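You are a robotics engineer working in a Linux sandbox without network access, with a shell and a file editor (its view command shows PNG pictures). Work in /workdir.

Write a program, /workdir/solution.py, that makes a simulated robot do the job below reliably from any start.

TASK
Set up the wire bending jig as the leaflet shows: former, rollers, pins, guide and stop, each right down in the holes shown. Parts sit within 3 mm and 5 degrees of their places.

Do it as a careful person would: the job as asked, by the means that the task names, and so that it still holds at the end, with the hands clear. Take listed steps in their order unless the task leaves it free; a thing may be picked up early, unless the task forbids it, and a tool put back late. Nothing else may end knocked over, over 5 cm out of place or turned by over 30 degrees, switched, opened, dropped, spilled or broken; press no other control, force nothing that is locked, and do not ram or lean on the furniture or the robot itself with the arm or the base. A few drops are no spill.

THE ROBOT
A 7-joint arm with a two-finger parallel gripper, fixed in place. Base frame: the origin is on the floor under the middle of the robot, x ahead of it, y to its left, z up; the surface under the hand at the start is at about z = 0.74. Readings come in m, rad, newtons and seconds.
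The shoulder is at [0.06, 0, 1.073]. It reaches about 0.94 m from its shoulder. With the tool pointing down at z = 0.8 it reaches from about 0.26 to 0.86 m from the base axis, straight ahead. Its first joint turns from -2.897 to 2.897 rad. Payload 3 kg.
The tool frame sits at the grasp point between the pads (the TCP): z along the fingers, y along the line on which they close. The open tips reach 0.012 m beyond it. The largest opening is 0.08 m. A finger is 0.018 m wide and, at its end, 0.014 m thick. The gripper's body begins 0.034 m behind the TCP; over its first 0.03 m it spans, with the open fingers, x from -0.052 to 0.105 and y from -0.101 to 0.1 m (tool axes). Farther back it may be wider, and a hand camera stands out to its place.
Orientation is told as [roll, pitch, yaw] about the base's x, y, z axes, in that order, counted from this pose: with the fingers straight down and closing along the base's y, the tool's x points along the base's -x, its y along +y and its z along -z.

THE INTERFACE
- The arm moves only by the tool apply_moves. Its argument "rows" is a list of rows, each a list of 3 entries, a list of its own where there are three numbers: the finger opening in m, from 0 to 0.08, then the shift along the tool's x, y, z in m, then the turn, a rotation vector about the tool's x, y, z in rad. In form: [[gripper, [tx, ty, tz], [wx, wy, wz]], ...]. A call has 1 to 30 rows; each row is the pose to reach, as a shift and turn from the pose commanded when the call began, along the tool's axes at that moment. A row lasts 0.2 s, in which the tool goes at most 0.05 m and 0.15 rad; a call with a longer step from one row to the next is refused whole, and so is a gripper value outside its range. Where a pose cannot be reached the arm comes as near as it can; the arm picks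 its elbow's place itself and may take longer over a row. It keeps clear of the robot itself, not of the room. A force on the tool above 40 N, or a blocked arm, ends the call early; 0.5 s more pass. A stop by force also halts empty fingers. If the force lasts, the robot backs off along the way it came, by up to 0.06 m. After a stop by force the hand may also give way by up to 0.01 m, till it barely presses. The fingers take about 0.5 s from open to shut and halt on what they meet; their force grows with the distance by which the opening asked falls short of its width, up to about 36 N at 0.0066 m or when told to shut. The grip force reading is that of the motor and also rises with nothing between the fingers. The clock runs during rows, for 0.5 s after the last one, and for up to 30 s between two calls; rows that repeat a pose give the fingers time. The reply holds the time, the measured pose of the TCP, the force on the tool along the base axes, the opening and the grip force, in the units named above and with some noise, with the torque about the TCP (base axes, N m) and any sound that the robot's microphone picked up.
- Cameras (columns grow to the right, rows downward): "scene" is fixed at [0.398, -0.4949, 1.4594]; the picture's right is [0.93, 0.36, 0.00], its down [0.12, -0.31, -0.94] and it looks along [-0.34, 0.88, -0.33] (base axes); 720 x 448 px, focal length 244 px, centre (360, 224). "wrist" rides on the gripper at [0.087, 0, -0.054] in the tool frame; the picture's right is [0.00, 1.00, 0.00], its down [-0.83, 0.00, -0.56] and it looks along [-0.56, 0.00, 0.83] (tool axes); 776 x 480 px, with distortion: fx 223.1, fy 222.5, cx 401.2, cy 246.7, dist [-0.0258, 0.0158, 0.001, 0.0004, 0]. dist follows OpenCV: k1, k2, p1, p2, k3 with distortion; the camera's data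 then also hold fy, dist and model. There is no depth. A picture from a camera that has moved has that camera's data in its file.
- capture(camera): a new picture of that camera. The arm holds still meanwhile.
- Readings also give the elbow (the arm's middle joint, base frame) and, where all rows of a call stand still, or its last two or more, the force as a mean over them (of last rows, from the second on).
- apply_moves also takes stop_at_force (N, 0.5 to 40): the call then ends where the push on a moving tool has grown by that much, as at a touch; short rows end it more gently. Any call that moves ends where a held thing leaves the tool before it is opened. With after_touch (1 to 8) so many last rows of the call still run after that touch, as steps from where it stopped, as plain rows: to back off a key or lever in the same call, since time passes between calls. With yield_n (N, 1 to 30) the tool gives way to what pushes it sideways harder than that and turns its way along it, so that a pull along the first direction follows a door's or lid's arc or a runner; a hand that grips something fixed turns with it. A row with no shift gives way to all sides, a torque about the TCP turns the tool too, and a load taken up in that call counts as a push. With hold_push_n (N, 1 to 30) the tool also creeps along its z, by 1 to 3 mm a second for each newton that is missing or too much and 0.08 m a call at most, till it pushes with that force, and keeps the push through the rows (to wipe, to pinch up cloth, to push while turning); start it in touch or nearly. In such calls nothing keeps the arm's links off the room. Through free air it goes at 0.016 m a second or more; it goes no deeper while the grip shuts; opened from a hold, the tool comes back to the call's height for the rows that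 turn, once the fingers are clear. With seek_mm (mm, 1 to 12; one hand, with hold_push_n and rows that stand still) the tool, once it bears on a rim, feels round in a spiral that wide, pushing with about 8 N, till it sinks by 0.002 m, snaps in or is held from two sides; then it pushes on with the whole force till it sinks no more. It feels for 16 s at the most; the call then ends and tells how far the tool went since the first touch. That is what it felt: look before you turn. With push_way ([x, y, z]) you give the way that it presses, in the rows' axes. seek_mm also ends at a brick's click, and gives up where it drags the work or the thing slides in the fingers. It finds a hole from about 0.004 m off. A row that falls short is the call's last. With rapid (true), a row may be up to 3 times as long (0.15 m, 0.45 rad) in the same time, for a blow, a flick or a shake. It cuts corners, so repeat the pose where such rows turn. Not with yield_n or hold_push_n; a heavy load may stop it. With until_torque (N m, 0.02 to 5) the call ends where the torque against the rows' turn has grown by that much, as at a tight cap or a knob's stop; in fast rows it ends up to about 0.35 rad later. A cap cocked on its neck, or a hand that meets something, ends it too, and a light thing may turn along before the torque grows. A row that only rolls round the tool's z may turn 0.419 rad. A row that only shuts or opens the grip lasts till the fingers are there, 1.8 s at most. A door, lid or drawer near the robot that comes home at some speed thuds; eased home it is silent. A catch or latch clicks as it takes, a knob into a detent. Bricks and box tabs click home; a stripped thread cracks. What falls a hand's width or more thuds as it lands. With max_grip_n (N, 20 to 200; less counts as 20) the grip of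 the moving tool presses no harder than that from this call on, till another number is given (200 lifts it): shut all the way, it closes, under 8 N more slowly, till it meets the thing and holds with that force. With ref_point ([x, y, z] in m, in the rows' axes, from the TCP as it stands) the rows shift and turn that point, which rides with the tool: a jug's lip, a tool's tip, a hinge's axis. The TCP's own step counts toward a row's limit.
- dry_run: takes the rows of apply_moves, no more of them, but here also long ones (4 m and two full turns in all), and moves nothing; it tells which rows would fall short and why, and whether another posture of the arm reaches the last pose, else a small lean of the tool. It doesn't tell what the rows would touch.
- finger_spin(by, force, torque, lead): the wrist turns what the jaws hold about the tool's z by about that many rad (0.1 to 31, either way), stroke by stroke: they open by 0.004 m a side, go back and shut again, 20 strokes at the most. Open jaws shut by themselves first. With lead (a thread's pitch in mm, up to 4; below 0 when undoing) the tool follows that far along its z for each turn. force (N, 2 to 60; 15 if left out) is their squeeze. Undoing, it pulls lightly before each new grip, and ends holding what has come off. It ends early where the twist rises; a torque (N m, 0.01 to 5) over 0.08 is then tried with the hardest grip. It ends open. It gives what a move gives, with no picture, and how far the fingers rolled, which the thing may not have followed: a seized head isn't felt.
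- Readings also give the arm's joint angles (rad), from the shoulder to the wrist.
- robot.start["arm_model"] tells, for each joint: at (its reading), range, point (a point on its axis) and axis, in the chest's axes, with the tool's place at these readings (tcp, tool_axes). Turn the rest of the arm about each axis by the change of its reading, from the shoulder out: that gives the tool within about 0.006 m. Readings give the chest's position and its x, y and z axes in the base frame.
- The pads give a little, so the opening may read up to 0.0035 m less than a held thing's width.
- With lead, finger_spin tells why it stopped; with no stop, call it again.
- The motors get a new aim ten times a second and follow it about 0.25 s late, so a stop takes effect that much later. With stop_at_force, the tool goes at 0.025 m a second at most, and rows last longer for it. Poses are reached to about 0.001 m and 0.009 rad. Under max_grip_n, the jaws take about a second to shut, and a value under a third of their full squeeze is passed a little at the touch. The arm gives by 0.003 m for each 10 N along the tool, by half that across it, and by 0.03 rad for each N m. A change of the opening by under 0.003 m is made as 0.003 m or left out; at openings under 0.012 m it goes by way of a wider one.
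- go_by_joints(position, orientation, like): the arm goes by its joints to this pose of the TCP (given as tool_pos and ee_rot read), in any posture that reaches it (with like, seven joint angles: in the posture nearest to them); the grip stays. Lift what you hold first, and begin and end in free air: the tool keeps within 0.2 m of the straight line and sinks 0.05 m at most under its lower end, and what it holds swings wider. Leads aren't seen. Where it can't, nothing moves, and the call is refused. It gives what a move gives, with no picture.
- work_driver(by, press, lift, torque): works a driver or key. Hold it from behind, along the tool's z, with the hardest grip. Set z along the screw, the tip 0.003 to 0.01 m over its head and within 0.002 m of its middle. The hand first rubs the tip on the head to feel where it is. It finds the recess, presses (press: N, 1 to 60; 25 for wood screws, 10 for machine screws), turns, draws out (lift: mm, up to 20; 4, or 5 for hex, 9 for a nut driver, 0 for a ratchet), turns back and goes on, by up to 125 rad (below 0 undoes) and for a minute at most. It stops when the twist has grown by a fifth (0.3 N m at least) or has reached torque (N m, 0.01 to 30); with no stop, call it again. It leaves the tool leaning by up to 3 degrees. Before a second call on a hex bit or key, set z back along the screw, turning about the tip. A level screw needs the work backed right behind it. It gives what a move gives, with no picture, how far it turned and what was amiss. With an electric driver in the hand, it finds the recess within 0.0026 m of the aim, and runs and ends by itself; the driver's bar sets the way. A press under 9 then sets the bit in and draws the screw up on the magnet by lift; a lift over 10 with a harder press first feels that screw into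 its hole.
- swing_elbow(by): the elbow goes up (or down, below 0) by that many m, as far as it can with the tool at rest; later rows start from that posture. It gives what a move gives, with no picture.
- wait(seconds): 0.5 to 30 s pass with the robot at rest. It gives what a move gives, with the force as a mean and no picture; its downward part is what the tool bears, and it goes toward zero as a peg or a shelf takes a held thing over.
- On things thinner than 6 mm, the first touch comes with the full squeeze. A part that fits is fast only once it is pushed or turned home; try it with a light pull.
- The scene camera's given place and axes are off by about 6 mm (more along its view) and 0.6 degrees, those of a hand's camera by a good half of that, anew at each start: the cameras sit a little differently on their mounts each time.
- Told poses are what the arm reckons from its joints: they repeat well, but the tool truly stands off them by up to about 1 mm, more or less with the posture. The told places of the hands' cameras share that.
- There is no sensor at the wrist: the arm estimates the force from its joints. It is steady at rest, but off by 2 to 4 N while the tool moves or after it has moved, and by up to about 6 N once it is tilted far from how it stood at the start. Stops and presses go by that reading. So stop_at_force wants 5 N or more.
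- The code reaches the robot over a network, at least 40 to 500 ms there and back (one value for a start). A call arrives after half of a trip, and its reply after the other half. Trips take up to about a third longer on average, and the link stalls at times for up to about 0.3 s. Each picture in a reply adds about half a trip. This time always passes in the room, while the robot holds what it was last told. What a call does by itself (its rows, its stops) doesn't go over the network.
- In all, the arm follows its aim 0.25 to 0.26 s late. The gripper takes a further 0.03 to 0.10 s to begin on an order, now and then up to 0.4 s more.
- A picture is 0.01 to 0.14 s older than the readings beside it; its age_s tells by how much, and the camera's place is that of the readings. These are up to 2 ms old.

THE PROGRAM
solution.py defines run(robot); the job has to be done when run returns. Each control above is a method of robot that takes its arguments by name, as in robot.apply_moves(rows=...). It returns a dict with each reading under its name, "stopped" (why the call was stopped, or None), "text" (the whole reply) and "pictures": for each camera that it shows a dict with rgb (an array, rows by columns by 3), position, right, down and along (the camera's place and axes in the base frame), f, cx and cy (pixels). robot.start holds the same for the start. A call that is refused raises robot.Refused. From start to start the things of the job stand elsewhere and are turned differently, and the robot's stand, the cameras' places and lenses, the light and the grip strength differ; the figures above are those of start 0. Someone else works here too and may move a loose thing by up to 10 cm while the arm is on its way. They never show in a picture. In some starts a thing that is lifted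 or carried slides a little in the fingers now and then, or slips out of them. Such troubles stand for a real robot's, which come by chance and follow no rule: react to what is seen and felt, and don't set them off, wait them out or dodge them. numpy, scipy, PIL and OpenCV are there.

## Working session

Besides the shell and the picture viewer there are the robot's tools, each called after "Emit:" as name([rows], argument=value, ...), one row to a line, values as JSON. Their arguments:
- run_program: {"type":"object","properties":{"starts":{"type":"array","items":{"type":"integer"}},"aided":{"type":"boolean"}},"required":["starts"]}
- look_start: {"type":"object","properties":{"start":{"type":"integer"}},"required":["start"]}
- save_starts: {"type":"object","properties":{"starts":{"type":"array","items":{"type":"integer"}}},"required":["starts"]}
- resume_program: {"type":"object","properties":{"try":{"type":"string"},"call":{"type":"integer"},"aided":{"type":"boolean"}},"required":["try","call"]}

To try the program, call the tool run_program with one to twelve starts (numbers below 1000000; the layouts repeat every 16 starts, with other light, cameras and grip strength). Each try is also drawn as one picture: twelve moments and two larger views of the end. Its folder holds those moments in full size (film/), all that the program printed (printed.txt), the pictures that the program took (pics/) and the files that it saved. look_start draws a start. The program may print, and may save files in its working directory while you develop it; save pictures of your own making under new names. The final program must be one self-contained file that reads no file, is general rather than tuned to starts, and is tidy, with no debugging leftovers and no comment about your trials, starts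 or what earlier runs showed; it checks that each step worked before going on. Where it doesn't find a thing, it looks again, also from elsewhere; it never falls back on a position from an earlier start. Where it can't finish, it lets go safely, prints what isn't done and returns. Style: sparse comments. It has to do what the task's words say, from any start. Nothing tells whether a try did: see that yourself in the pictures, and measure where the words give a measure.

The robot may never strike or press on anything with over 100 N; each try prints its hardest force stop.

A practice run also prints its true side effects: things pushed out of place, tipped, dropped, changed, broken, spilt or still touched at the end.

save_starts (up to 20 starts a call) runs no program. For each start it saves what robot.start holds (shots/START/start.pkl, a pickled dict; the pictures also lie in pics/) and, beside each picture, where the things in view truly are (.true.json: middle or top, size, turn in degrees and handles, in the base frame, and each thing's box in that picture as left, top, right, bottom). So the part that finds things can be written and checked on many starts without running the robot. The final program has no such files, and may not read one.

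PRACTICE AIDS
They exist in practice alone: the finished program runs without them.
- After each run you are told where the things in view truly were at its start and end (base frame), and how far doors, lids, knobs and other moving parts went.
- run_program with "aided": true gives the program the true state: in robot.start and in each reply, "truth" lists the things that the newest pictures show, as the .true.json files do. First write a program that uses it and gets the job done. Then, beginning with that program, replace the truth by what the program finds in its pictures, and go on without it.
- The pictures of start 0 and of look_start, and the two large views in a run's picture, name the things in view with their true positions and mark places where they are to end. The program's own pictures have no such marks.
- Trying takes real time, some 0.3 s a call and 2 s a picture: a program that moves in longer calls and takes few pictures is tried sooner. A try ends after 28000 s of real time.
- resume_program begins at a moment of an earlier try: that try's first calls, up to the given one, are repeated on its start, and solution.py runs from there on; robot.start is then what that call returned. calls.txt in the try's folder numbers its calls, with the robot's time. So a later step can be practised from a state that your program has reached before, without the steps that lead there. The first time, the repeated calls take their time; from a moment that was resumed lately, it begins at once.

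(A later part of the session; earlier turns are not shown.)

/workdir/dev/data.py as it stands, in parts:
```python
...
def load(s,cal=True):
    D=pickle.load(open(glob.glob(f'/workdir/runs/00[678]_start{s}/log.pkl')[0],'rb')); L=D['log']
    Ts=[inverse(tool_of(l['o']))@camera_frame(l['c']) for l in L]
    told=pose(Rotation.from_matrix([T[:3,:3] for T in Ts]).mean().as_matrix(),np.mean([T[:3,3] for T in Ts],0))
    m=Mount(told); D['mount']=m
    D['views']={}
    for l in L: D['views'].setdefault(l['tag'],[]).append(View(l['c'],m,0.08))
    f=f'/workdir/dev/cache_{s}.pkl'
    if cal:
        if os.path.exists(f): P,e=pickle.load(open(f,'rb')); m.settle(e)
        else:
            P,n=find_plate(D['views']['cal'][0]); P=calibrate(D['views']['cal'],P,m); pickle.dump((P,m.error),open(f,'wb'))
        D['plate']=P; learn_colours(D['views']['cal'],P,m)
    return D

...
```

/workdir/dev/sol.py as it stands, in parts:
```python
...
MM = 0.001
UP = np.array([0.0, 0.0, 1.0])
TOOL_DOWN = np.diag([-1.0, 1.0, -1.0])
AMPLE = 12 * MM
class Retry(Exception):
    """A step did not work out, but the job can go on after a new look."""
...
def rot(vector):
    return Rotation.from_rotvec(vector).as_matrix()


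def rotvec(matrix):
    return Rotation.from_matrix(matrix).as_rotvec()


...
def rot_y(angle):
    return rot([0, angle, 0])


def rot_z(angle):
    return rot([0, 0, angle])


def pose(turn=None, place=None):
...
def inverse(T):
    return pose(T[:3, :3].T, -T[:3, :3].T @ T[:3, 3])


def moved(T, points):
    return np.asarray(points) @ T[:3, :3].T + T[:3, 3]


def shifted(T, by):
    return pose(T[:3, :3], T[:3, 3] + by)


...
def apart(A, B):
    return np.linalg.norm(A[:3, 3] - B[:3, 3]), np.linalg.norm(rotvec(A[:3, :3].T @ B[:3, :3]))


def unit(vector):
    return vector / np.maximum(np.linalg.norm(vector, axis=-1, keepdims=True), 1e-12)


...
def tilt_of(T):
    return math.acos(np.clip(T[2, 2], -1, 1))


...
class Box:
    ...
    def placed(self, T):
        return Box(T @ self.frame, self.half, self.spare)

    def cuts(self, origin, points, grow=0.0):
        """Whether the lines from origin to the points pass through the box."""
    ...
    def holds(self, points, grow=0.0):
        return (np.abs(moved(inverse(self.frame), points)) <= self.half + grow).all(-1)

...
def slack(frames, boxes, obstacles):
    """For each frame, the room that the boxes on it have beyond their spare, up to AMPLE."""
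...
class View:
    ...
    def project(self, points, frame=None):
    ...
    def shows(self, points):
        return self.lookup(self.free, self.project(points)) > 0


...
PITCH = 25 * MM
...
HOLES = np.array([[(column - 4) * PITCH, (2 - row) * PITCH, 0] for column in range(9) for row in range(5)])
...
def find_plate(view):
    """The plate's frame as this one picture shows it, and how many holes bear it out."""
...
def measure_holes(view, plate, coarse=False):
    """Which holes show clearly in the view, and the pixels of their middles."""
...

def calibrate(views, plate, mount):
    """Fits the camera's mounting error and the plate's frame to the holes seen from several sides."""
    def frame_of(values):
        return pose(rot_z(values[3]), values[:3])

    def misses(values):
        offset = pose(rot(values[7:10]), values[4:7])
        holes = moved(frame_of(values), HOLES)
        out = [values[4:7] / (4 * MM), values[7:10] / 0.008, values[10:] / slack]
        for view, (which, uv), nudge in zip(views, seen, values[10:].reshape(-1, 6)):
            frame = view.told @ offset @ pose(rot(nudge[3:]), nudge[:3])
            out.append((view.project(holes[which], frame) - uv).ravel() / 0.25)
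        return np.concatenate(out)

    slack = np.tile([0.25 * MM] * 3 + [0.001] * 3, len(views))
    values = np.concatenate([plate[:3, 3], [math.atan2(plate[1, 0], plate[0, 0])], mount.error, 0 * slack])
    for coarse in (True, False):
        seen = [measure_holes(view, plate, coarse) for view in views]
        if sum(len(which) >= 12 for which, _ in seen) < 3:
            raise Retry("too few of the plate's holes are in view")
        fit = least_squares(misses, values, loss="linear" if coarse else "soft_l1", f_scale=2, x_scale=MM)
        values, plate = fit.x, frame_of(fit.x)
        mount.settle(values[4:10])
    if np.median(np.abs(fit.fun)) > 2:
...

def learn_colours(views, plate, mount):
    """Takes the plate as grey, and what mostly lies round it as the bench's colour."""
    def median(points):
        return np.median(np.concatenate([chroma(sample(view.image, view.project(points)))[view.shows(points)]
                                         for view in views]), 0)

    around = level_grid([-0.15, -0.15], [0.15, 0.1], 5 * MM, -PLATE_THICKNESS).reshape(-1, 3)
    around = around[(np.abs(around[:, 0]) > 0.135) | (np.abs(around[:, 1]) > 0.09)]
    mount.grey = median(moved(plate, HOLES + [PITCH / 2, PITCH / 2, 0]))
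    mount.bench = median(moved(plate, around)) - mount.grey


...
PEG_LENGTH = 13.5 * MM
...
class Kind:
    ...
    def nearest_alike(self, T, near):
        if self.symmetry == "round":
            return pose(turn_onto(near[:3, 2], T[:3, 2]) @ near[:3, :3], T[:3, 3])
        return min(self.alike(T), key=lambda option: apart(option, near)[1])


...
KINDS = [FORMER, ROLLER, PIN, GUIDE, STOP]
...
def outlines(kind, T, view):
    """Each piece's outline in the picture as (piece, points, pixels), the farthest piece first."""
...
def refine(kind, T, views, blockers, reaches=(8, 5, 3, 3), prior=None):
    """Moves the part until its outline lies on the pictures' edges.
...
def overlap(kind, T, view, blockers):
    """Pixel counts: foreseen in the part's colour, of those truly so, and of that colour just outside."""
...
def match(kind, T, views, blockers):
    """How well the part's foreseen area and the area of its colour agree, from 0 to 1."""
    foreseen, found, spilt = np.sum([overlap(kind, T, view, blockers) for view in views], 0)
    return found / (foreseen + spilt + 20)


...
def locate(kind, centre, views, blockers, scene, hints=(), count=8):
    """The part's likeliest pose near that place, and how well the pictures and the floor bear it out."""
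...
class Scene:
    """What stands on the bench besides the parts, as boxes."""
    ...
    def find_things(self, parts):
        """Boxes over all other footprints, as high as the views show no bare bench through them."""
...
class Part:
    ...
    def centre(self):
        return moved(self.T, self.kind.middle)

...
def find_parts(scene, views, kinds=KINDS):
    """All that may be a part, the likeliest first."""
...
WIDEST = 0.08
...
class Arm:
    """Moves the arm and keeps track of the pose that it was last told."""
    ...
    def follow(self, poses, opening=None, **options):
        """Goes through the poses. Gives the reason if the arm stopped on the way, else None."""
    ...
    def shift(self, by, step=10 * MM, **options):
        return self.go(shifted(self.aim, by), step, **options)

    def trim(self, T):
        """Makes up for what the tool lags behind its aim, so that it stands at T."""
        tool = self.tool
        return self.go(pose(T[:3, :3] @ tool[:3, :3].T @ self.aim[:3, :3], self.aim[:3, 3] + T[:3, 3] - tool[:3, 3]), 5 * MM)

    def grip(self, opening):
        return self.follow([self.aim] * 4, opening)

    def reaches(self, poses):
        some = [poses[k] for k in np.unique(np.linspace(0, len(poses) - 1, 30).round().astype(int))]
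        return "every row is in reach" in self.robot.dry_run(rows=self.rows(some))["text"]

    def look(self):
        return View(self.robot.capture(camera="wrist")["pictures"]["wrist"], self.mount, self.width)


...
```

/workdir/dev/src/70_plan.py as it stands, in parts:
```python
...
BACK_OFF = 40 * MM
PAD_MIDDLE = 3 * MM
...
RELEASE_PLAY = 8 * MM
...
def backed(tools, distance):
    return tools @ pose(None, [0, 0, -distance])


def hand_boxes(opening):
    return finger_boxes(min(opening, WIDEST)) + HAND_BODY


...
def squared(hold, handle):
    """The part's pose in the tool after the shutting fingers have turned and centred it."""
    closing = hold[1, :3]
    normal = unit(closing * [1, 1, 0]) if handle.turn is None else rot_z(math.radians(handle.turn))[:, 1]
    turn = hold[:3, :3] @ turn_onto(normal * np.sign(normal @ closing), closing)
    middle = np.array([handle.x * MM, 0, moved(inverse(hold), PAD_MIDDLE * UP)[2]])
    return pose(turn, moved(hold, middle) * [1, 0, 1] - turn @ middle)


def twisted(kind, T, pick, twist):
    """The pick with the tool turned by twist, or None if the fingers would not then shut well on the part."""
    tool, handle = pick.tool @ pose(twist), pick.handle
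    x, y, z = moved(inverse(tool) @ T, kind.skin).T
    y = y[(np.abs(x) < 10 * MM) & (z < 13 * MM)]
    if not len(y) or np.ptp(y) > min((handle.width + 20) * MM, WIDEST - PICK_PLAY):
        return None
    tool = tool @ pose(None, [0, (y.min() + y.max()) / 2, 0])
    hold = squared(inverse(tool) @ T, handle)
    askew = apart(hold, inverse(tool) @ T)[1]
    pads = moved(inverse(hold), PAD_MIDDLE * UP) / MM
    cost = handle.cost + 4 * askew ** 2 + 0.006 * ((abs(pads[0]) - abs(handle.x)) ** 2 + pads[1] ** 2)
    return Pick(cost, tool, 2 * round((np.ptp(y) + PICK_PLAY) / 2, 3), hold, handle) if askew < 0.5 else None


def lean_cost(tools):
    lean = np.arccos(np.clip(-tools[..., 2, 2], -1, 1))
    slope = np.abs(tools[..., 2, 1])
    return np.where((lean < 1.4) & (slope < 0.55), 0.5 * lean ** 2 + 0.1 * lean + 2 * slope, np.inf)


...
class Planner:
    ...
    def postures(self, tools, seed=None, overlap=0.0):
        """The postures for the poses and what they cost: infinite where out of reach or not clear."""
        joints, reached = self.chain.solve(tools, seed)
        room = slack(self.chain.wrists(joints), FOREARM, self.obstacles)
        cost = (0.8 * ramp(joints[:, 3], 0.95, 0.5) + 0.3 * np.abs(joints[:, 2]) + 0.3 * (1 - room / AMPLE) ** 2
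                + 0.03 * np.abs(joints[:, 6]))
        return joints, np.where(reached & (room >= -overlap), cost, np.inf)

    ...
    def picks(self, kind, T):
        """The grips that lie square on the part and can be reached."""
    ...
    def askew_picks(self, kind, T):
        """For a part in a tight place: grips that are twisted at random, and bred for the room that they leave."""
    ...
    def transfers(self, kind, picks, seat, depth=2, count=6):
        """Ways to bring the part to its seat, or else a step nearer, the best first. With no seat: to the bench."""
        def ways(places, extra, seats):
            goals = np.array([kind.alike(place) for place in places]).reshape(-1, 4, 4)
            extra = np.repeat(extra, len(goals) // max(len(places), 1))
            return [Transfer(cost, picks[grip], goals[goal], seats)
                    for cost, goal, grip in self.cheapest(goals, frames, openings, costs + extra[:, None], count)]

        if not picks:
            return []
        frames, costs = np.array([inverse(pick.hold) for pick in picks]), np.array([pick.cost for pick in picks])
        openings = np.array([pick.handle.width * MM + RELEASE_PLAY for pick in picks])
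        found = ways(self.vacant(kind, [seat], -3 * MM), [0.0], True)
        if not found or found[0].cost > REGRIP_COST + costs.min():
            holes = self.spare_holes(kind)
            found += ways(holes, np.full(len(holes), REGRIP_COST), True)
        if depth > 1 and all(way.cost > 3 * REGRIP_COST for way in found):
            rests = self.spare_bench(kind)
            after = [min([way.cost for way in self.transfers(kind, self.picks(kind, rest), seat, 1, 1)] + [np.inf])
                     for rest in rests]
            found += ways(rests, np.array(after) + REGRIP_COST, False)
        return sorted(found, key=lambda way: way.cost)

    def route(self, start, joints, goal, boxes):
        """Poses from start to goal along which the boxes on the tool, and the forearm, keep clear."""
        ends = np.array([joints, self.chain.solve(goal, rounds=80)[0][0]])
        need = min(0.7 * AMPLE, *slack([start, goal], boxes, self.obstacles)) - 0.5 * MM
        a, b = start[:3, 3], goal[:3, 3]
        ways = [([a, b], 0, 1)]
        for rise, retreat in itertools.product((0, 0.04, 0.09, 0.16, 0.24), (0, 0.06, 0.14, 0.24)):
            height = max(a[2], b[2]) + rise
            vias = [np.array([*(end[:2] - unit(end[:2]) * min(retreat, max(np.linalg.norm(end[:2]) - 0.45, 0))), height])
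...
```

```bash
cd /workdir; python - <<'E'
p='dev/src/70_plan.py'; s=open(p).read()
s=s.replace('''    middle = np.array([handle.x * MM, 0, moved(inverse(hold), PAD_MIDDLE * UP)[2]])
''','''    pads = moved(inverse(hold), PAD_MIDDLE * UP)
    middle = pads - normal * (normal @ (pads - [handle.x * MM, 0, 0]))
''')
a=s.index('    def route')
s=s[:a]+'''    def viewpoints(self, point, camera, start, count=3):
        """Clear poses from which the camera sees that point near by and from different sides."""
        radial = math.atan2(point[1], point[0])
        tools = np.array([viewpoint(camera, point, distance, radial + yaw, pitch, 0.15) for distance in (0.15, 0.2, 0.26)
                          for yaw in np.radians(np.arange(-120, 121, 20)) for pitch in (0.25, 0, -0.3, -0.6)])
        tools = tools[slack(tools, hand_boxes(WIDEST), self.obstacles) >= AMPLE]
        cost = self.postures(tools)[1] + lean_cost(tools)
        eyes = (tools @ camera)[:, :3, 3]
        around = point + 12 * MM * np.vstack([np.eye(3), -np.eye(3)])
        hiding = [box for box in self.obstacles if not box.holds(point, 2 * MM)]
        seen = np.array([1 - np.any([box.cuts(eye, around) for box in hiding], 0).mean() for eye in eyes])
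        worth = (seen + 0.1) / np.linalg.norm(eyes - point, axis=1) ** 1.5 / (1 + cost)
        ways, chosen = unit(eyes - point), []
        novelty = np.full(len(tools), 0.6)
        for _ in range(min(count, np.count_nonzero(worth))):
            chosen.append((worth * novelty).argmax())
            novelty = np.minimum(novelty, np.linalg.norm(ways - ways[chosen[-1]], axis=1))
        return min(itertools.permutations(tools[chosen]),
                   key=lambda order: sum(apart(a, b)[1] for a, b in zip((start,) + order, order)))

'''+s[a:]
a=s.index('def lean_cost')
s=s[:a]+'''def viewpoint(camera, target, distance, yaw, pitch, up):
    """The tool's pose that puts the target that far from the camera, up rad above the picture's middle."""
    turn = rot_z(yaw) @ rot_y(pitch) @ TOOL_DOWN
    return pose(turn, target - turn @ (camera[:3, 3] + distance * rot_y(up) @ camera[:3, 2]))


'''+s[a:]
s=s.replace('''        """Ways to bring the part to its seat, or else a step nearer, the best first. With no seat: to the bench."""''','''        """Ways to bring the part to its seat, or else a step nearer, the best first."""''')
open(p,'w').write(s)

p='dev/src/30_plate.py'; s=open(p).read()
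s=s.replace('''def calibrate(views, plate, mount):
    """Fits the camera's mounting error and the plate's frame to the holes seen from several sides."""''','''def calibrate(views, plate, mount, height_doubt):
    """Fits the camera's mounting error and the plate's frame to the holes seen from several sides."""''')
s=s.replace('''        out = [values[4:7] / (4 * MM), values[7:10] / 0.008, values[10:] / slack]''','''        out = [[(values[2] - height) / height_doubt], values[4:7] / (4 * MM), values[7:10] / 0.008, values[10:] / wobble]''')
s=s.replace('''    slack = np.tile(''','''    height = plate[2, 3]
    wobble = np.tile(''').replace("mount.error, 0 * slack]","mount.error, 0 * wobble]")
s=s.replace('''def learn_colours''','''def align(view, plate):
    """Corrects the view's place by the holes that it shows."""
    def misses(values):
        frame = told @ pose(rot(values[3:]), values[:3])
        return np.concatenate([(view.project(holes, frame) - uv).ravel() / 0.25, values[:3] / (0.5 * MM), values[3:] / 0.002])

    told = view.frame
    which, uv = measure_holes(view, plate)
    holes = moved(plate, HOLES[which])
    if len(which) >= 6:
        values = least_squares(misses, np.zeros(6), loss="soft_l1", f_scale=2, x_scale=MM).x
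        view.nudge = pose(rot(values[3:]), values[:3])
    dbg('align', len(which), view.nudge[:3, 3] * 1000, rotvec(view.nudge[:3, :3]))  #D


def learn_colours''')
open(p,'w').write(s)
p='dev/data.py'; s=open(p).read()
s=s.replace("calibrate(D['views']['cal'],P,m)","calibrate(D['views']['cal'],P,m,0.05)")
open(p,'w').write(s)
E
cat > dev/src/80_job.py <<'E'


# ---------------------------------------------------------------- the job

SLOTS = [(kind, place) for kind in KINDS for place in kind.places]
CRUISE = 1.0
FINGERTIPS = 12 * MM
TOUCH = 8
PUSH = 12
TRIES = 10
PLATE_VIEWS = [(0.2, -1.5, 0), (0.2, 0, -0.25), (0.2, 1.5, 0), (0.19, 0, 0.35)]
SURVEYS = [[(0.42, -0.1), (0.42, 0.2), (0.42, 0.45), (0.42, 0.7),
            (0.68, 0.72), (0.68, 0.55), (0.68, 0.35), (0.68, 0.15), (0.68, -0.1)],
           [(0.55, -0.3), (0.36, -0.35), (0.34, 0.05), (0.34, 0.32), (0.34, 0.58), (0.55, 0.6), (0.55, 0.3), (0.55, 0.05)]]


def trust(kind, T, axes, pivot, shifts, turns):
    """A prior for refine: the part is at T, give or take shifts (mm) and turns about the pivot, along the axes."""
    lever = np.eye(6)
    lever[:3, 3:] = np.cross(moved(T, kind.middle) - pivot, np.eye(3))
    spread = lever @ np.kron(np.eye(2), axes) @ np.diag([*np.array(shifts) * MM, *turns])
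    return T, np.linalg.inv(spread @ spread.T)


def sits(kind, seat, views, blockers):
    """Whether the views show such a part right down in that seat."""
    prior = trust(kind, seat, seat[:3, :3], seat[:3, 3], (0.5, 0.5, 5), (0.015, 0.015, 0.015))
    T, agree = refine(kind, seat, views, blockers, (5, 3, 3), prior)
    fit = match(kind, T, views, blockers)
    dbg('sits', kind.name, 'agree %.2f fit %.2f' % (agree, fit), (T[:3, 3] - seat[:3, 3]) * 1000, 'tilt %.1f' % np.degrees(tilt_of(T)))  #D
    snap('sits', kind, T, views)  #D
    return apart(T, seat)[0] < 1.8 * MM and agree > 0.45 and fit > 0.7


class Job:
    def __init__(self, robot):
        self.arm = Arm(robot)
        self.plate = self.scene = None
        self.parts = []
        self.seated = [None] * len(SLOTS)
        self.held = None
        self.fresh = False

    @property
    def loose(self):
        return [part for part in self.parts if part not in self.seated]

    def seat(self, slot):
        return self.plate @ SLOTS[slot][1]

    def planner(self, without=None):
        return Planner(self.arm.chain, self.scene, [part for part in self.parts if part is not without])

    def blockers(self, without):
        return self.scene.blockers + [box for part in self.parts if part is not without for box in part.boxes]

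    # ---- going places

    def go(self, goal, **options):
        reason = self.arm.go(goal, **options)
        if reason:
            raise Retry(reason)

    def travel(self, goal, carried=None):
        """Goes round all that is known to stand in the way."""
        arm = self.arm
        load = [box.placed(self.held.hold) for box in carried.kind.boxes] if carried else []
        way = self.planner(carried).route(arm.aim, arm.joints, goal, hand_boxes(arm.width) + load)
        if way is None or not arm.reaches(way):
            raise Retry("there is no clear way")
        reason = arm.follow(way + [goal])
        if reason:
            raise Retry(reason)

    def cruise(self, x, y):
        """Goes to a spot high over the bench, with the hand down and open."""
        goal = pose(TOOL_DOWN, [*np.array([x, y]) * min(1, 0.78 / math.hypot(x, y)), CRUISE])
        if self.scene and self.arm.aim[2, 3] < CRUISE - 10 * MM:
            self.travel(goal)
        elif self.arm.aim[2, 3] < CRUISE - 10 * MM:
            self.go(shifted(self.arm.aim, (CRUISE - self.arm.aim[2, 3]) * UP))
        self.go(goal, step=45 * MM, opening=WIDEST)

    # ---- looking

    def meet_plate(self):
        """Finds the plate, and learns the camera's true place and colours from it."""
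        arm = self.arm
        plate, count = find_plate(View(arm.robot.start["pictures"]["wrist"], arm.mount, arm.robot.start["grip_width"]))
        for y in (-0.1, 0.25, -0.45, 0.55):
            if count < 30 or arm.reading is not arm.robot.start and y == -0.1:
                self.cruise(0.5, y)
                plate, count = find_plate(arm.look())
        if count < 30:
            raise Retry("the plate is not to be seen")
        self.cruise(*plate[:2, 3])
        views = []
        for distance, yaw, pitch in PLATE_VIEWS:
            self.go(viewpoint(arm.mount.told, plate[:3, 3], distance, yaw, pitch, 0.35), step=40 * MM)
            views.append(arm.look())
        plate = calibrate(views, plate, arm.mount, 50 * MM)
        learn_colours(views, plate, arm.mount)
        dbg('plate', plate[:3, 3], arm.mount.error)  #D
        plate[2, 3] = self.feel_height(plate)
        self.plate = calibrate(views, plate, arm.mount, 0.05 * MM)
        dbg('plate', self.plate[:3, 3], arm.mount.error)  #D

    def feel_height(self, plate):
        """The height of the plate's top, by a light touch of the fingertips."""
        spot = pose(TOOL_DOWN, moved(plate, [PITCH / 2, PITCH / 2, FINGERTIPS]))
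        self.go(shifted(spot, 50 * MM * UP), opening=0.015)
        self.go(shifted(spot, 10 * MM * UP), step=10 * MM)
        touched = self.arm.shift(-20 * MM * UP, 1.2 * MM, stop_at_force=TOUCH)
        height = self.arm.tool[2, 3] - FINGERTIPS
        self.go(shifted(spot, 60 * MM * UP))
        if not touched or abs(height - plate[2, 3]) > 7 * MM:
            raise Retry("the plate is not where it was seen")
        return height

    def survey(self):
        """Maps the bench and finds the parts that are not yet seated, from more places if some are missing."""
        views, seated = [], [part for part in self.seated if part]
        for spots in SURVEYS:
            for x, y in spots:
                self.cruise(x, self.plate[1, 3] + y)
                views.append(self.arm.look())
            scene, parts = Scene(self.plate, views), list(seated)
            kinds = [kind for kind in KINDS if sum(part.kind is kind for part in seated) < len(kind.places)]
            for found in find_parts(scene, views, kinds):
                same = [part for part in parts if part.kind is found.kind]
                if len(same) < len(found.kind.places) and all(np.linalg.norm(part.centre - found.centre) > 12 * MM for part in same):
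                    parts.append(found)
            scene.find_things(parts)
            self.scene, self.parts = scene, parts
            dbg('survey', [(p.kind.name, p.centre.round(3).tolist(), round(np.degrees(tilt_of(p.T))), round(float(p.fit), 2)) for p in self.loose])  #D
            if len(parts) == len(SLOTS):
                break
        self.fresh = True

    def look_round(self, point, count=3):
        views = []
        for tool in self.planner().viewpoints(point, self.arm.mount.told, self.arm.aim, count):
            self.travel(tool)
            if self.arm.opening < WIDEST:
                self.arm.grip(WIDEST)
            views.append(self.arm.look())
        if len(views) < 2:
            raise Retry("there is no room to look from")
        return views

    def examine(self, part):
        """Measures the part from near by, and makes sure that its neighbours are still where they were."""
        views = self.look_round(part.centre)
        T, fit = locate(part.kind, part.centre, views, self.blockers(part), self.scene, [part.T])
        dbg('examine', part.kind.name, 'fit %.2f' % fit, T is not None and (T[:3, 3], 'tilt %.1f' % np.degrees(tilt_of(T))))  #D
        T is None or snap('examine', part.kind, T, views)  #D
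        if fit < 0.7:
            raise Retry(f"the {part.kind.name} is not where it was")
        part.T = T
        for other in self.loose:
            foreseen, found, _ = np.sum([overlap(other.kind, other.T, view, self.blockers(other)) for view in views], 0)
            if foreseen > 300 and found < 0.4 * foreseen:
                raise Retry(f"a {other.kind.name} has been moved")
        self.book(part, views)

    def book(self, part, views):
        """Notes the part as seated if it is seen to sit in a free place of its kind."""
        for slot, (kind, _) in enumerate(SLOTS):
            near = kind is part.kind and not self.seated[slot] and apart(part.T, self.seat(slot))[0] < 5 * MM
            if near and sits(kind, self.seat(slot), views, self.blockers(part)):
                part.T, self.seated[slot] = self.seat(slot), part

    def look_in_hand(self, part, shifts, turns):
        """Measures how the part lies in the fingers. shifts and turns tell how far off it may be without a slip."""
        kind, view = part.kind, self.arm.look()
        T, axes, pads = view.tool @ self.held.hold, view.tool[:3, :3], moved(view.tool, PAD_MIDDLE * UP)
        seen, agree = refine(kind, T, [view], [], (4, 3, 3), trust(kind, T, axes, pads, shifts, turns))
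        fit = match(kind, seen, [view], [])
        dbg('in hand', 'agree %.2f fit %.2f' % (agree, fit), (seen[:3, 3] - T[:3, 3]) @ axes * 1000, rotvec(seen[:3, :3] @ T[:3, :3].T) @ axes, 'width %.1f' % (self.arm.width * 1000))  #D
        snap('hand', kind, seen, [view])  #D
        if fit < 0.6:
            raise Retry(f"the {kind.name} is not in the fingers as it should be")
        self.held = self.held._replace(hold=inverse(view.tool) @ seen)
        return view

    # ---- handling

    def take(self, part, pick):
        arm, kind = self.arm, part.kind
        arm.grip(pick.opening)
        self.travel(backed(pick.tool, BACK_OFF))
        view = arm.look()
        prior = trust(kind, part.T, np.eye(3), part.centre, (0.6, 0.6, 0.4), (0.01, 0.01, 0.02))
        T, agree = refine(kind, part.T, [view], self.blockers(part), (4, 3, 3), prior)
        fit = match(kind, T, [view], self.blockers(part))
        dbg('last look', 'agree %.2f fit %.2f' % (agree, fit), (T[:3, 3] - part.T[:3, 3]) * 1000)  #D
        snap('last', kind, T, [view])  #D
        if fit < 0.65 or apart(T, part.T)[0] > 3 * MM:
            raise Retry(f"the {kind.name} has been moved")
        tool = shifted(pick.tool, moved(T, kind.middle) - part.centre)
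        way_out = arm.aim
        reason = arm.go(tool, 4 * MM, stop_at_force=TOUCH) or arm.trim(tool)
        hold = squared(inverse(arm.tool) @ T, pick.handle)
        reason = reason or arm.grip(0)
        dbg('closed', reason, 'width %.1f' % (arm.width * 1000), pick.handle, arm.reading['grasp_force'], arm.reading['ft_force'], (arm.tool[:3, 3] - tool[:3, 3]) * 1000)  #D
        if reason or abs(arm.width / MM - pick.handle.width + 0.5) > 3:
            arm.grip(pick.opening)
            arm.go(way_out, 8 * MM)
            raise Retry(reason or f"the fingers did not shut well on the {kind.name}")
        self.held = pick._replace(cost=0.0, hold=hold)
        self.go(shifted(arm.aim, BACK_OFF * UP), step=5 * MM)
        self.look_in_hand(part, (0.6, 0.3, 0.6), (0.01, 0.02, 0.02))

    def insert(self, part, goal):
        """Lowers the pegs into their holes."""
        arm, kind = self.arm, part.kind
        self.travel(shifted(goal @ inverse(self.held.hold), (PEG_LENGTH + 25 * MM) * UP), part)
        for attempt in range(3):
            self.go(shifted(goal @ inverse(self.held.hold), (PEG_LENGTH + 8 * MM) * UP), step=6 * MM)
            view = self.look_in_hand(part, (0.2, 0.2, 0.2), (0.005, 0.005, 0.005))
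            told = view.frame
            align(view, self.plate)
            tool = told @ inverse(view.frame) @ goal @ inverse(self.held.hold)
            for height in (5 * MM, 3 * MM):
                arm.trim(shifted(tool, (PEG_LENGTH + height) * UP))
                dbg('trim', (arm.tool[:3, 3] - tool[:3, 3]) * 1000, rotvec(arm.tool[:3, :3] @ tool[:3, :3].T))  #D
            reason = arm.shift(-(PEG_LENGTH + 10 * MM) * UP, 1.5 * MM, stop_at_force=PUSH)
            dbg('insert', kind.name, attempt, reason and reason[:30], (arm.tool[:3, 3] - tool[:3, 3]) * 1000, arm.reading['ft_force'])  #D
            if arm.tool[2, 3] - tool[2, 3] > 2.5 * MM:
                arm.follow([arm.aim] * 5, hold_push_n=PUSH, seek_mm=4, push_way=(-UP @ arm.aim[:3, :3]).tolist())
                dbg('seek', (arm.tool[:3, 3] - tool[:3, 3]) * 1000, arm.reading['ft_force'], arm.reading['text'].split('chest axes')[1][60:])  #D
            if arm.tool[2, 3] - tool[2, 3] < 2.5 * MM:
                return
            self.go(shifted(arm.aim, 25 * MM * UP), step=5 * MM)
        raise Retry(f"the {kind.name} does not go into its holes")

    def lay_down(self, part, goal):
        tool = goal @ inverse(self.held.hold)
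        self.travel(shifted(tool, BACK_OFF * UP), part)
        self.go(shifted(tool, 12 * MM * UP), step=8 * MM)
        self.arm.shift(-16 * MM * UP, 1.5 * MM, stop_at_force=6)

    def release(self, part):
        arm = self.arm
        part.T = arm.tool @ self.held.hold
        opening, self.held = arm.width + RELEASE_PLAY, None
        arm.grip(opening)
        self.go(backed(arm.aim, BACK_OFF), step=8 * MM)

    def advance(self, slot):
        """Brings a part into that place, or a step nearer to it."""
        kind, seat = SLOTS[slot][0], self.seat(slot)
        spares = [part for part in self.loose if part.kind is kind]
        if not spares:
            raise Retry(f"no {kind.name} is to be seen")
        part = min(spares, key=lambda part: np.linalg.norm(part.centre - seat[:3, 3]))
        self.examine(part)
        if part in self.seated:
            return
        planner = self.planner(part)
        ways = (planner.transfers(kind, planner.picks(kind, part.T), seat)
                or planner.transfers(kind, planner.askew_picks(kind, part.T), seat))
        if not ways:
            raise Retry(f"the {kind.name} cannot be reached")
        way = ways[0]
        dbg('plan', kind.name, 'cost %.2f' % way.cost, way.pick.handle, 'z', way.pick.tool[:3, 2], 'goal', way.goal[:3, 3], way.seats, 'z', (way.goal @ inverse(way.pick.hold))[:3, 2])  #D
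        self.take(part, way.pick)
        goal = kind.nearest_alike(way.goal, way.goal @ inverse(way.pick.hold) @ self.held.hold)
        if way.seats:
            self.insert(part, goal)
        else:
            self.lay_down(part, goal)
        self.release(part)
        self.book(part, [self.arm.look()])

    def work(self):
        self.meet_plate()
        for slot in range(len(SLOTS)):
            for _ in range(TRIES):
                if self.seated[slot]:
                    break
                try:
                    if not self.fresh:
                        self.survey()
                    self.advance(slot)
                except Retry as trouble:
                    print(f"{SLOTS[slot][0].name}: {trouble}")
                    self.fresh = False
                    if self.held:
                        return
        self.cruise(*self.plate[:2, 3])


def run(robot):
    job = Job(robot)
    DEBUG['job'] = job  #D
    job.work()
E
cat > dev/debug.py <<'E'


np.set_printoptions(precision=3, suppress=True, linewidth=200)
DEBUG = {'n': 0, 'file': None}


def dbg(*args):
    job = DEBUG.get('job')
    if job is None:
        return
    if DEBUG['file'] is None:
        DEBUG['file'] = open('debug.txt', 'w')
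    print('%6.1f' % job.arm.reading['t'], *args, file=DEBUG['file'], flush=True)


def snap(name, kind, T, views, S=3, half=64):
    if 'job' not in DEBUG:
        return
    ims = []
    for v in views:
        c = v.project(moved(T, kind.middle)); lo = np.rint(c - half).astype(int)
        im = cv2.warpAffine(v.rgb[..., ::-1], np.float32([[S, 0, -lo[0] * S], [0, S, -lo[1] * S]]), (2 * half * S, 2 * half * S), flags=cv2.INTER_CUBIC)
        im = (255 * (im / 255.) ** 0.7).astype(np.uint8)
        for piece, _, uv in outlines(kind, T, v):
            cv2.polylines(im, [np.rint((uv - lo) * S * 16).astype(np.int32)], True, (255, 255, 255) if piece.colour != 'steel' else (255, 255, 0), 1, cv2.LINE_AA, 4)
        cv2.putText(im, '%s %.0f' % (name, DEBUG['job'].arm.reading['t']), (4, 16), 0, 0.55, (0, 255, 255), 1)
        ims.append(im)
    DEBUG['n'] += 1
    cv2.imwrite('snap_%03d_%s.jpg' % (DEBUG['n'], name), np.hstack(ims))
    import pickle
    m = views[0].mount
    pickle.dump(dict(kind=kind.name, T=T, mount=dict(told=m.told, grey=m.grey, bench=m.bench, error=m.error), plate=DEBUG['job'].plate,
                     views=[dict(png=cv2.imencode('.png', v.rgb)[1], told=v.told, opening=v.opening, focal=v.focal, centre=v.centre, dist=v.dist) for v in views]),
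                open('snap_%03d_%s.pkl' % (DEBUG['n'], name), 'wb'))
E
cat > dev/build.sh <<'E'
#!/bin/bash
# build.sh: development build (with debug); build.sh final: the clean program; build.sh FILE...: with extra files
cd /workdir
cat dev/src/*.py dev/debug.py > dev/sol.py
if [ "$1" = final ]; then cat dev/src/*.py | grep -v '#D$' > solution.py
else cat dev/sol.py "$@" > solution.py; fi
E
python - <<'E'
p='/workdir/dev/src/60_arm.py'; s=open(p).read()
open(p,'w').write(s)
E
bash dev/build.sh; python -c "import solution"; df -h /workdir | tail -1; du -sh runs
```

```text
/dev/vda        252G  2.6G   79G   4% /
1.2G	runs
```

Emit:
run_program(starts=[23])

```text
start 23: the program ran to its end; ended at 165 s after 79 calls; force stops 0; side effects: bj former is still touched; picture: runs/011_start23/film.png
truly, at the start (base frame, m): bow former middle [0.685, 0.41, 0.768], turned -90.0 degrees; brass roller middle [0.7, 0.286, 0.768], turned -90.0 degrees; brass roller middle [0.661, 0.343, 0.763], turned 52.0 degrees; bending pin middle [0.409, 0.362, 0.764], turned -119.0 degrees; bending pin middle [0.603, 0.23, 0.764], turned -19.0 degrees; wire guide middle [0.622, 0.479, 0.761], turned -146.0 degrees; stop block middle [0.734, 0.52, 0.761], turned 112.0 degrees; wing nut middle [0.395, 0.751, 0.937], turned -90.0 degrees; scrap tray middle [0.51, 0.605, 0.752], turned -90.0 degrees
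truly, at the end (base frame, m): bow former middle [0.626, 0.028, 0.794], turned -90.0 degrees; brass roller middle [0.7, 0.286, 0.768], turned -90.0 degrees; brass roller middle [0.661, 0.343, 0.763], turned 52.0 degrees; bending pin middle [0.409, 0.362, 0.764], turned -119.0 degrees; bending pin middle [0.603, 0.23, 0.764], turned -19.0 degrees; wire guide middle [0.622, 0.479, 0.761], turned -146.0 degrees; stop block middle [0.734, 0.52, 0.761], turned 112.0 degrees; mesh tube middle [0.655, -0.235, 0.795], turned -90.0 degrees; feeder cone middle [0.545, -0.235, 0.757], turned -90.0 degrees; bending jig leaflet middle [0.885, 0.228, 0.873], turned -89.0 degrees
former: the former does not go into its holes
```

```bash
cd /workdir; ls runs/011_start23 | head -50; cat runs/011_start23/debug.txt; cat > dev/sn.py <<'E'
import sys,glob,cv2,numpy as np
d=sys.argv[1]; fs=sorted(glob.glob(d+'/snap_*.jpg'))
if len(sys.argv)>2:
    want=set()
    for a in sys.argv[2:]:
        if a[0].isdigit():
            lo,_,hi=a.partition('-'); want|={f for f in fs if int(lo)<=int(f.split('snap_')[1][:3])<=int(hi or lo)}
        else: want|={f for f in fs if a in f.split('/')[-1]}
    fs=sorted(want)
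T=[]
for f in fs:
    im=cv2.imread(f); T+=[im[:,k:k+384] for k in range(0,im.shape[1],384)]
cols=4 if len(T)<=12 else 6
if cols==6: T=[cv2.resize(t,(270,270),interpolation=cv2.INTER_AREA) for t in T]
while len(T)%cols: T.append(T[0]*0)
cv2.imwrite('/workdir/v/a.png',np.vstack([np.hstack(T[i:i+cols]) for i in range(0,len(T),cols)]))
E
python dev/sn.py runs/011_start23
```

```text
calls.txt
debug.txt
film
film.png
pics
printed.txt
snap_001_examine.jpg
snap_001_examine.pkl
snap_002_last.jpg
snap_002_last.pkl
snap_003_hand.jpg
snap_003_hand.pkl
snap_004_hand.jpg
snap_004_hand.pkl
snap_005_hand.jpg
snap_005_hand.pkl
snap_006_hand.jpg
snap_006_hand.pkl
solution.py
  22.3 plate [ 0.625 -0.038  0.762] [-0.001 -0.002 -0.004  0.001 -0.002  0.003]
  32.2 plate [ 0.625 -0.038  0.76 ] [-0.001 -0.003 -0.003  0.001 -0.002  0.003]
  56.6 survey [('stop', [0.733, 0.52, 0.767], 2, 0.95), ('former', [0.684, 0.41, 0.764], 2, 0.93), ('roller', [0.659, 0.341, 0.768], 21, 0.92), ('roller', [0.7, 0.286, 0.774], 2, 0.91), ('pin', [0.603, 0.23, 0.77], 1, 0.85), ('pin', [0.409, 0.361, 0.77], 2, 0.84), ('guide', [0.621, 0.479, 0.768], 3, 0.83)]
  92.7 examine former fit 0.93 (array([0.684, 0.406, 0.758]), 'tilt 0.6')
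  92.7 plan former cost 0.04 Handle(x=0, height=24, floor=12.6, turn=None, width=21.6, cost=0) z [-0.002 -0.011 -1.   ] goal [0.625 0.025 0.76 ] True z [ 0.  0. -1.]
 104.5 last look agree 0.62 fit 0.95 [-0.179 -0.306 -0.382]
 111.0 closed None width 21.2 Handle(x=0, height=24, floor=12.6, turn=None, width=21.6, cost=0) 32.1 [-1.0, 0.6, 0.8] [ 0.083 -0.638 -0.753]
 113.8 in hand agree 0.79 fit 0.97 [ 0.81   0.451 -0.281] [-0.012  0.02  -0.008] width 21.2
 124.1 in hand agree 0.15 fit 0.87 [0.526 0.611 0.364] [-0.004 -0.     0.004] width 21.2
 124.1 align 31 [-0.131  0.098 -0.047] [ 0.001 -0.001  0.   ]
 125.7 trim [-0.149 -0.091 18.554] [ 0.001 -0.002 -0.004]
 126.8 trim [ 0.051  0.009 17.154] [-0.001 -0.003  0.005]
 128.7 insert former 0 stopped in row 6: the force on [ 0.251  0.109 16.854] [1.0, 0.4, -1.0]
 132.3 seek [-1.049  0.109  2.954] [0.2, 0.9, -0.5] 
stopped in row 5: it sank and bears again, or is held from two sides; the commanded pose is now the measured one
 135.8 in hand agree 0.30 fit 0.90 [0.19  0.243 0.189] [-0.001 -0.    -0.001] width 21.2
 135.8 align 31 [-0.183 -0.011  0.117] [ 0.001 -0.    -0.   ]
 137.4 trim [ 0.073  0.218 18.163] [-0.     0.005  0.006]
 138.6 trim [ 0.073  0.318 17.563] [ 0.001 -0.005 -0.002]
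 140.6 insert former 1 stopped in row 6: the force on [-0.427  0.518 14.963] [0.2, 2.7, -0.3]
 143.8 seek [-1.427  0.218  2.763] [0.1, -0.2, -1.4] 
stopped in row 5: it sank and bears again, or is held from two sides; the commanded pose is now the measured one
 147.3 in hand agree 0.35 fit 0.89 [0.055 0.094 0.119] [ 0.001 -0.001 -0.002] width 21.2
 147.3 align 31 [-0.153  0.029  0.049] [ 0.001 -0.     0.   ]
 148.9 trim [ 0.24  -0.02  18.807] [-0.003 -0.002  0.006]
 150.0 trim [-0.06  -0.22  16.207] [ 0.006  0.    -0.004]
 153.3 insert former 2 stopped in row 13: the force o [-1.26   0.68   2.907] [-2.0, -0.9, -1.1]
 163.0 seek [-1.16   0.48   2.507] [0.5, -1.0, -1.4] d in row 5: it sank and bears again, or is held from two sides; the commanded pose is now the measured one
```

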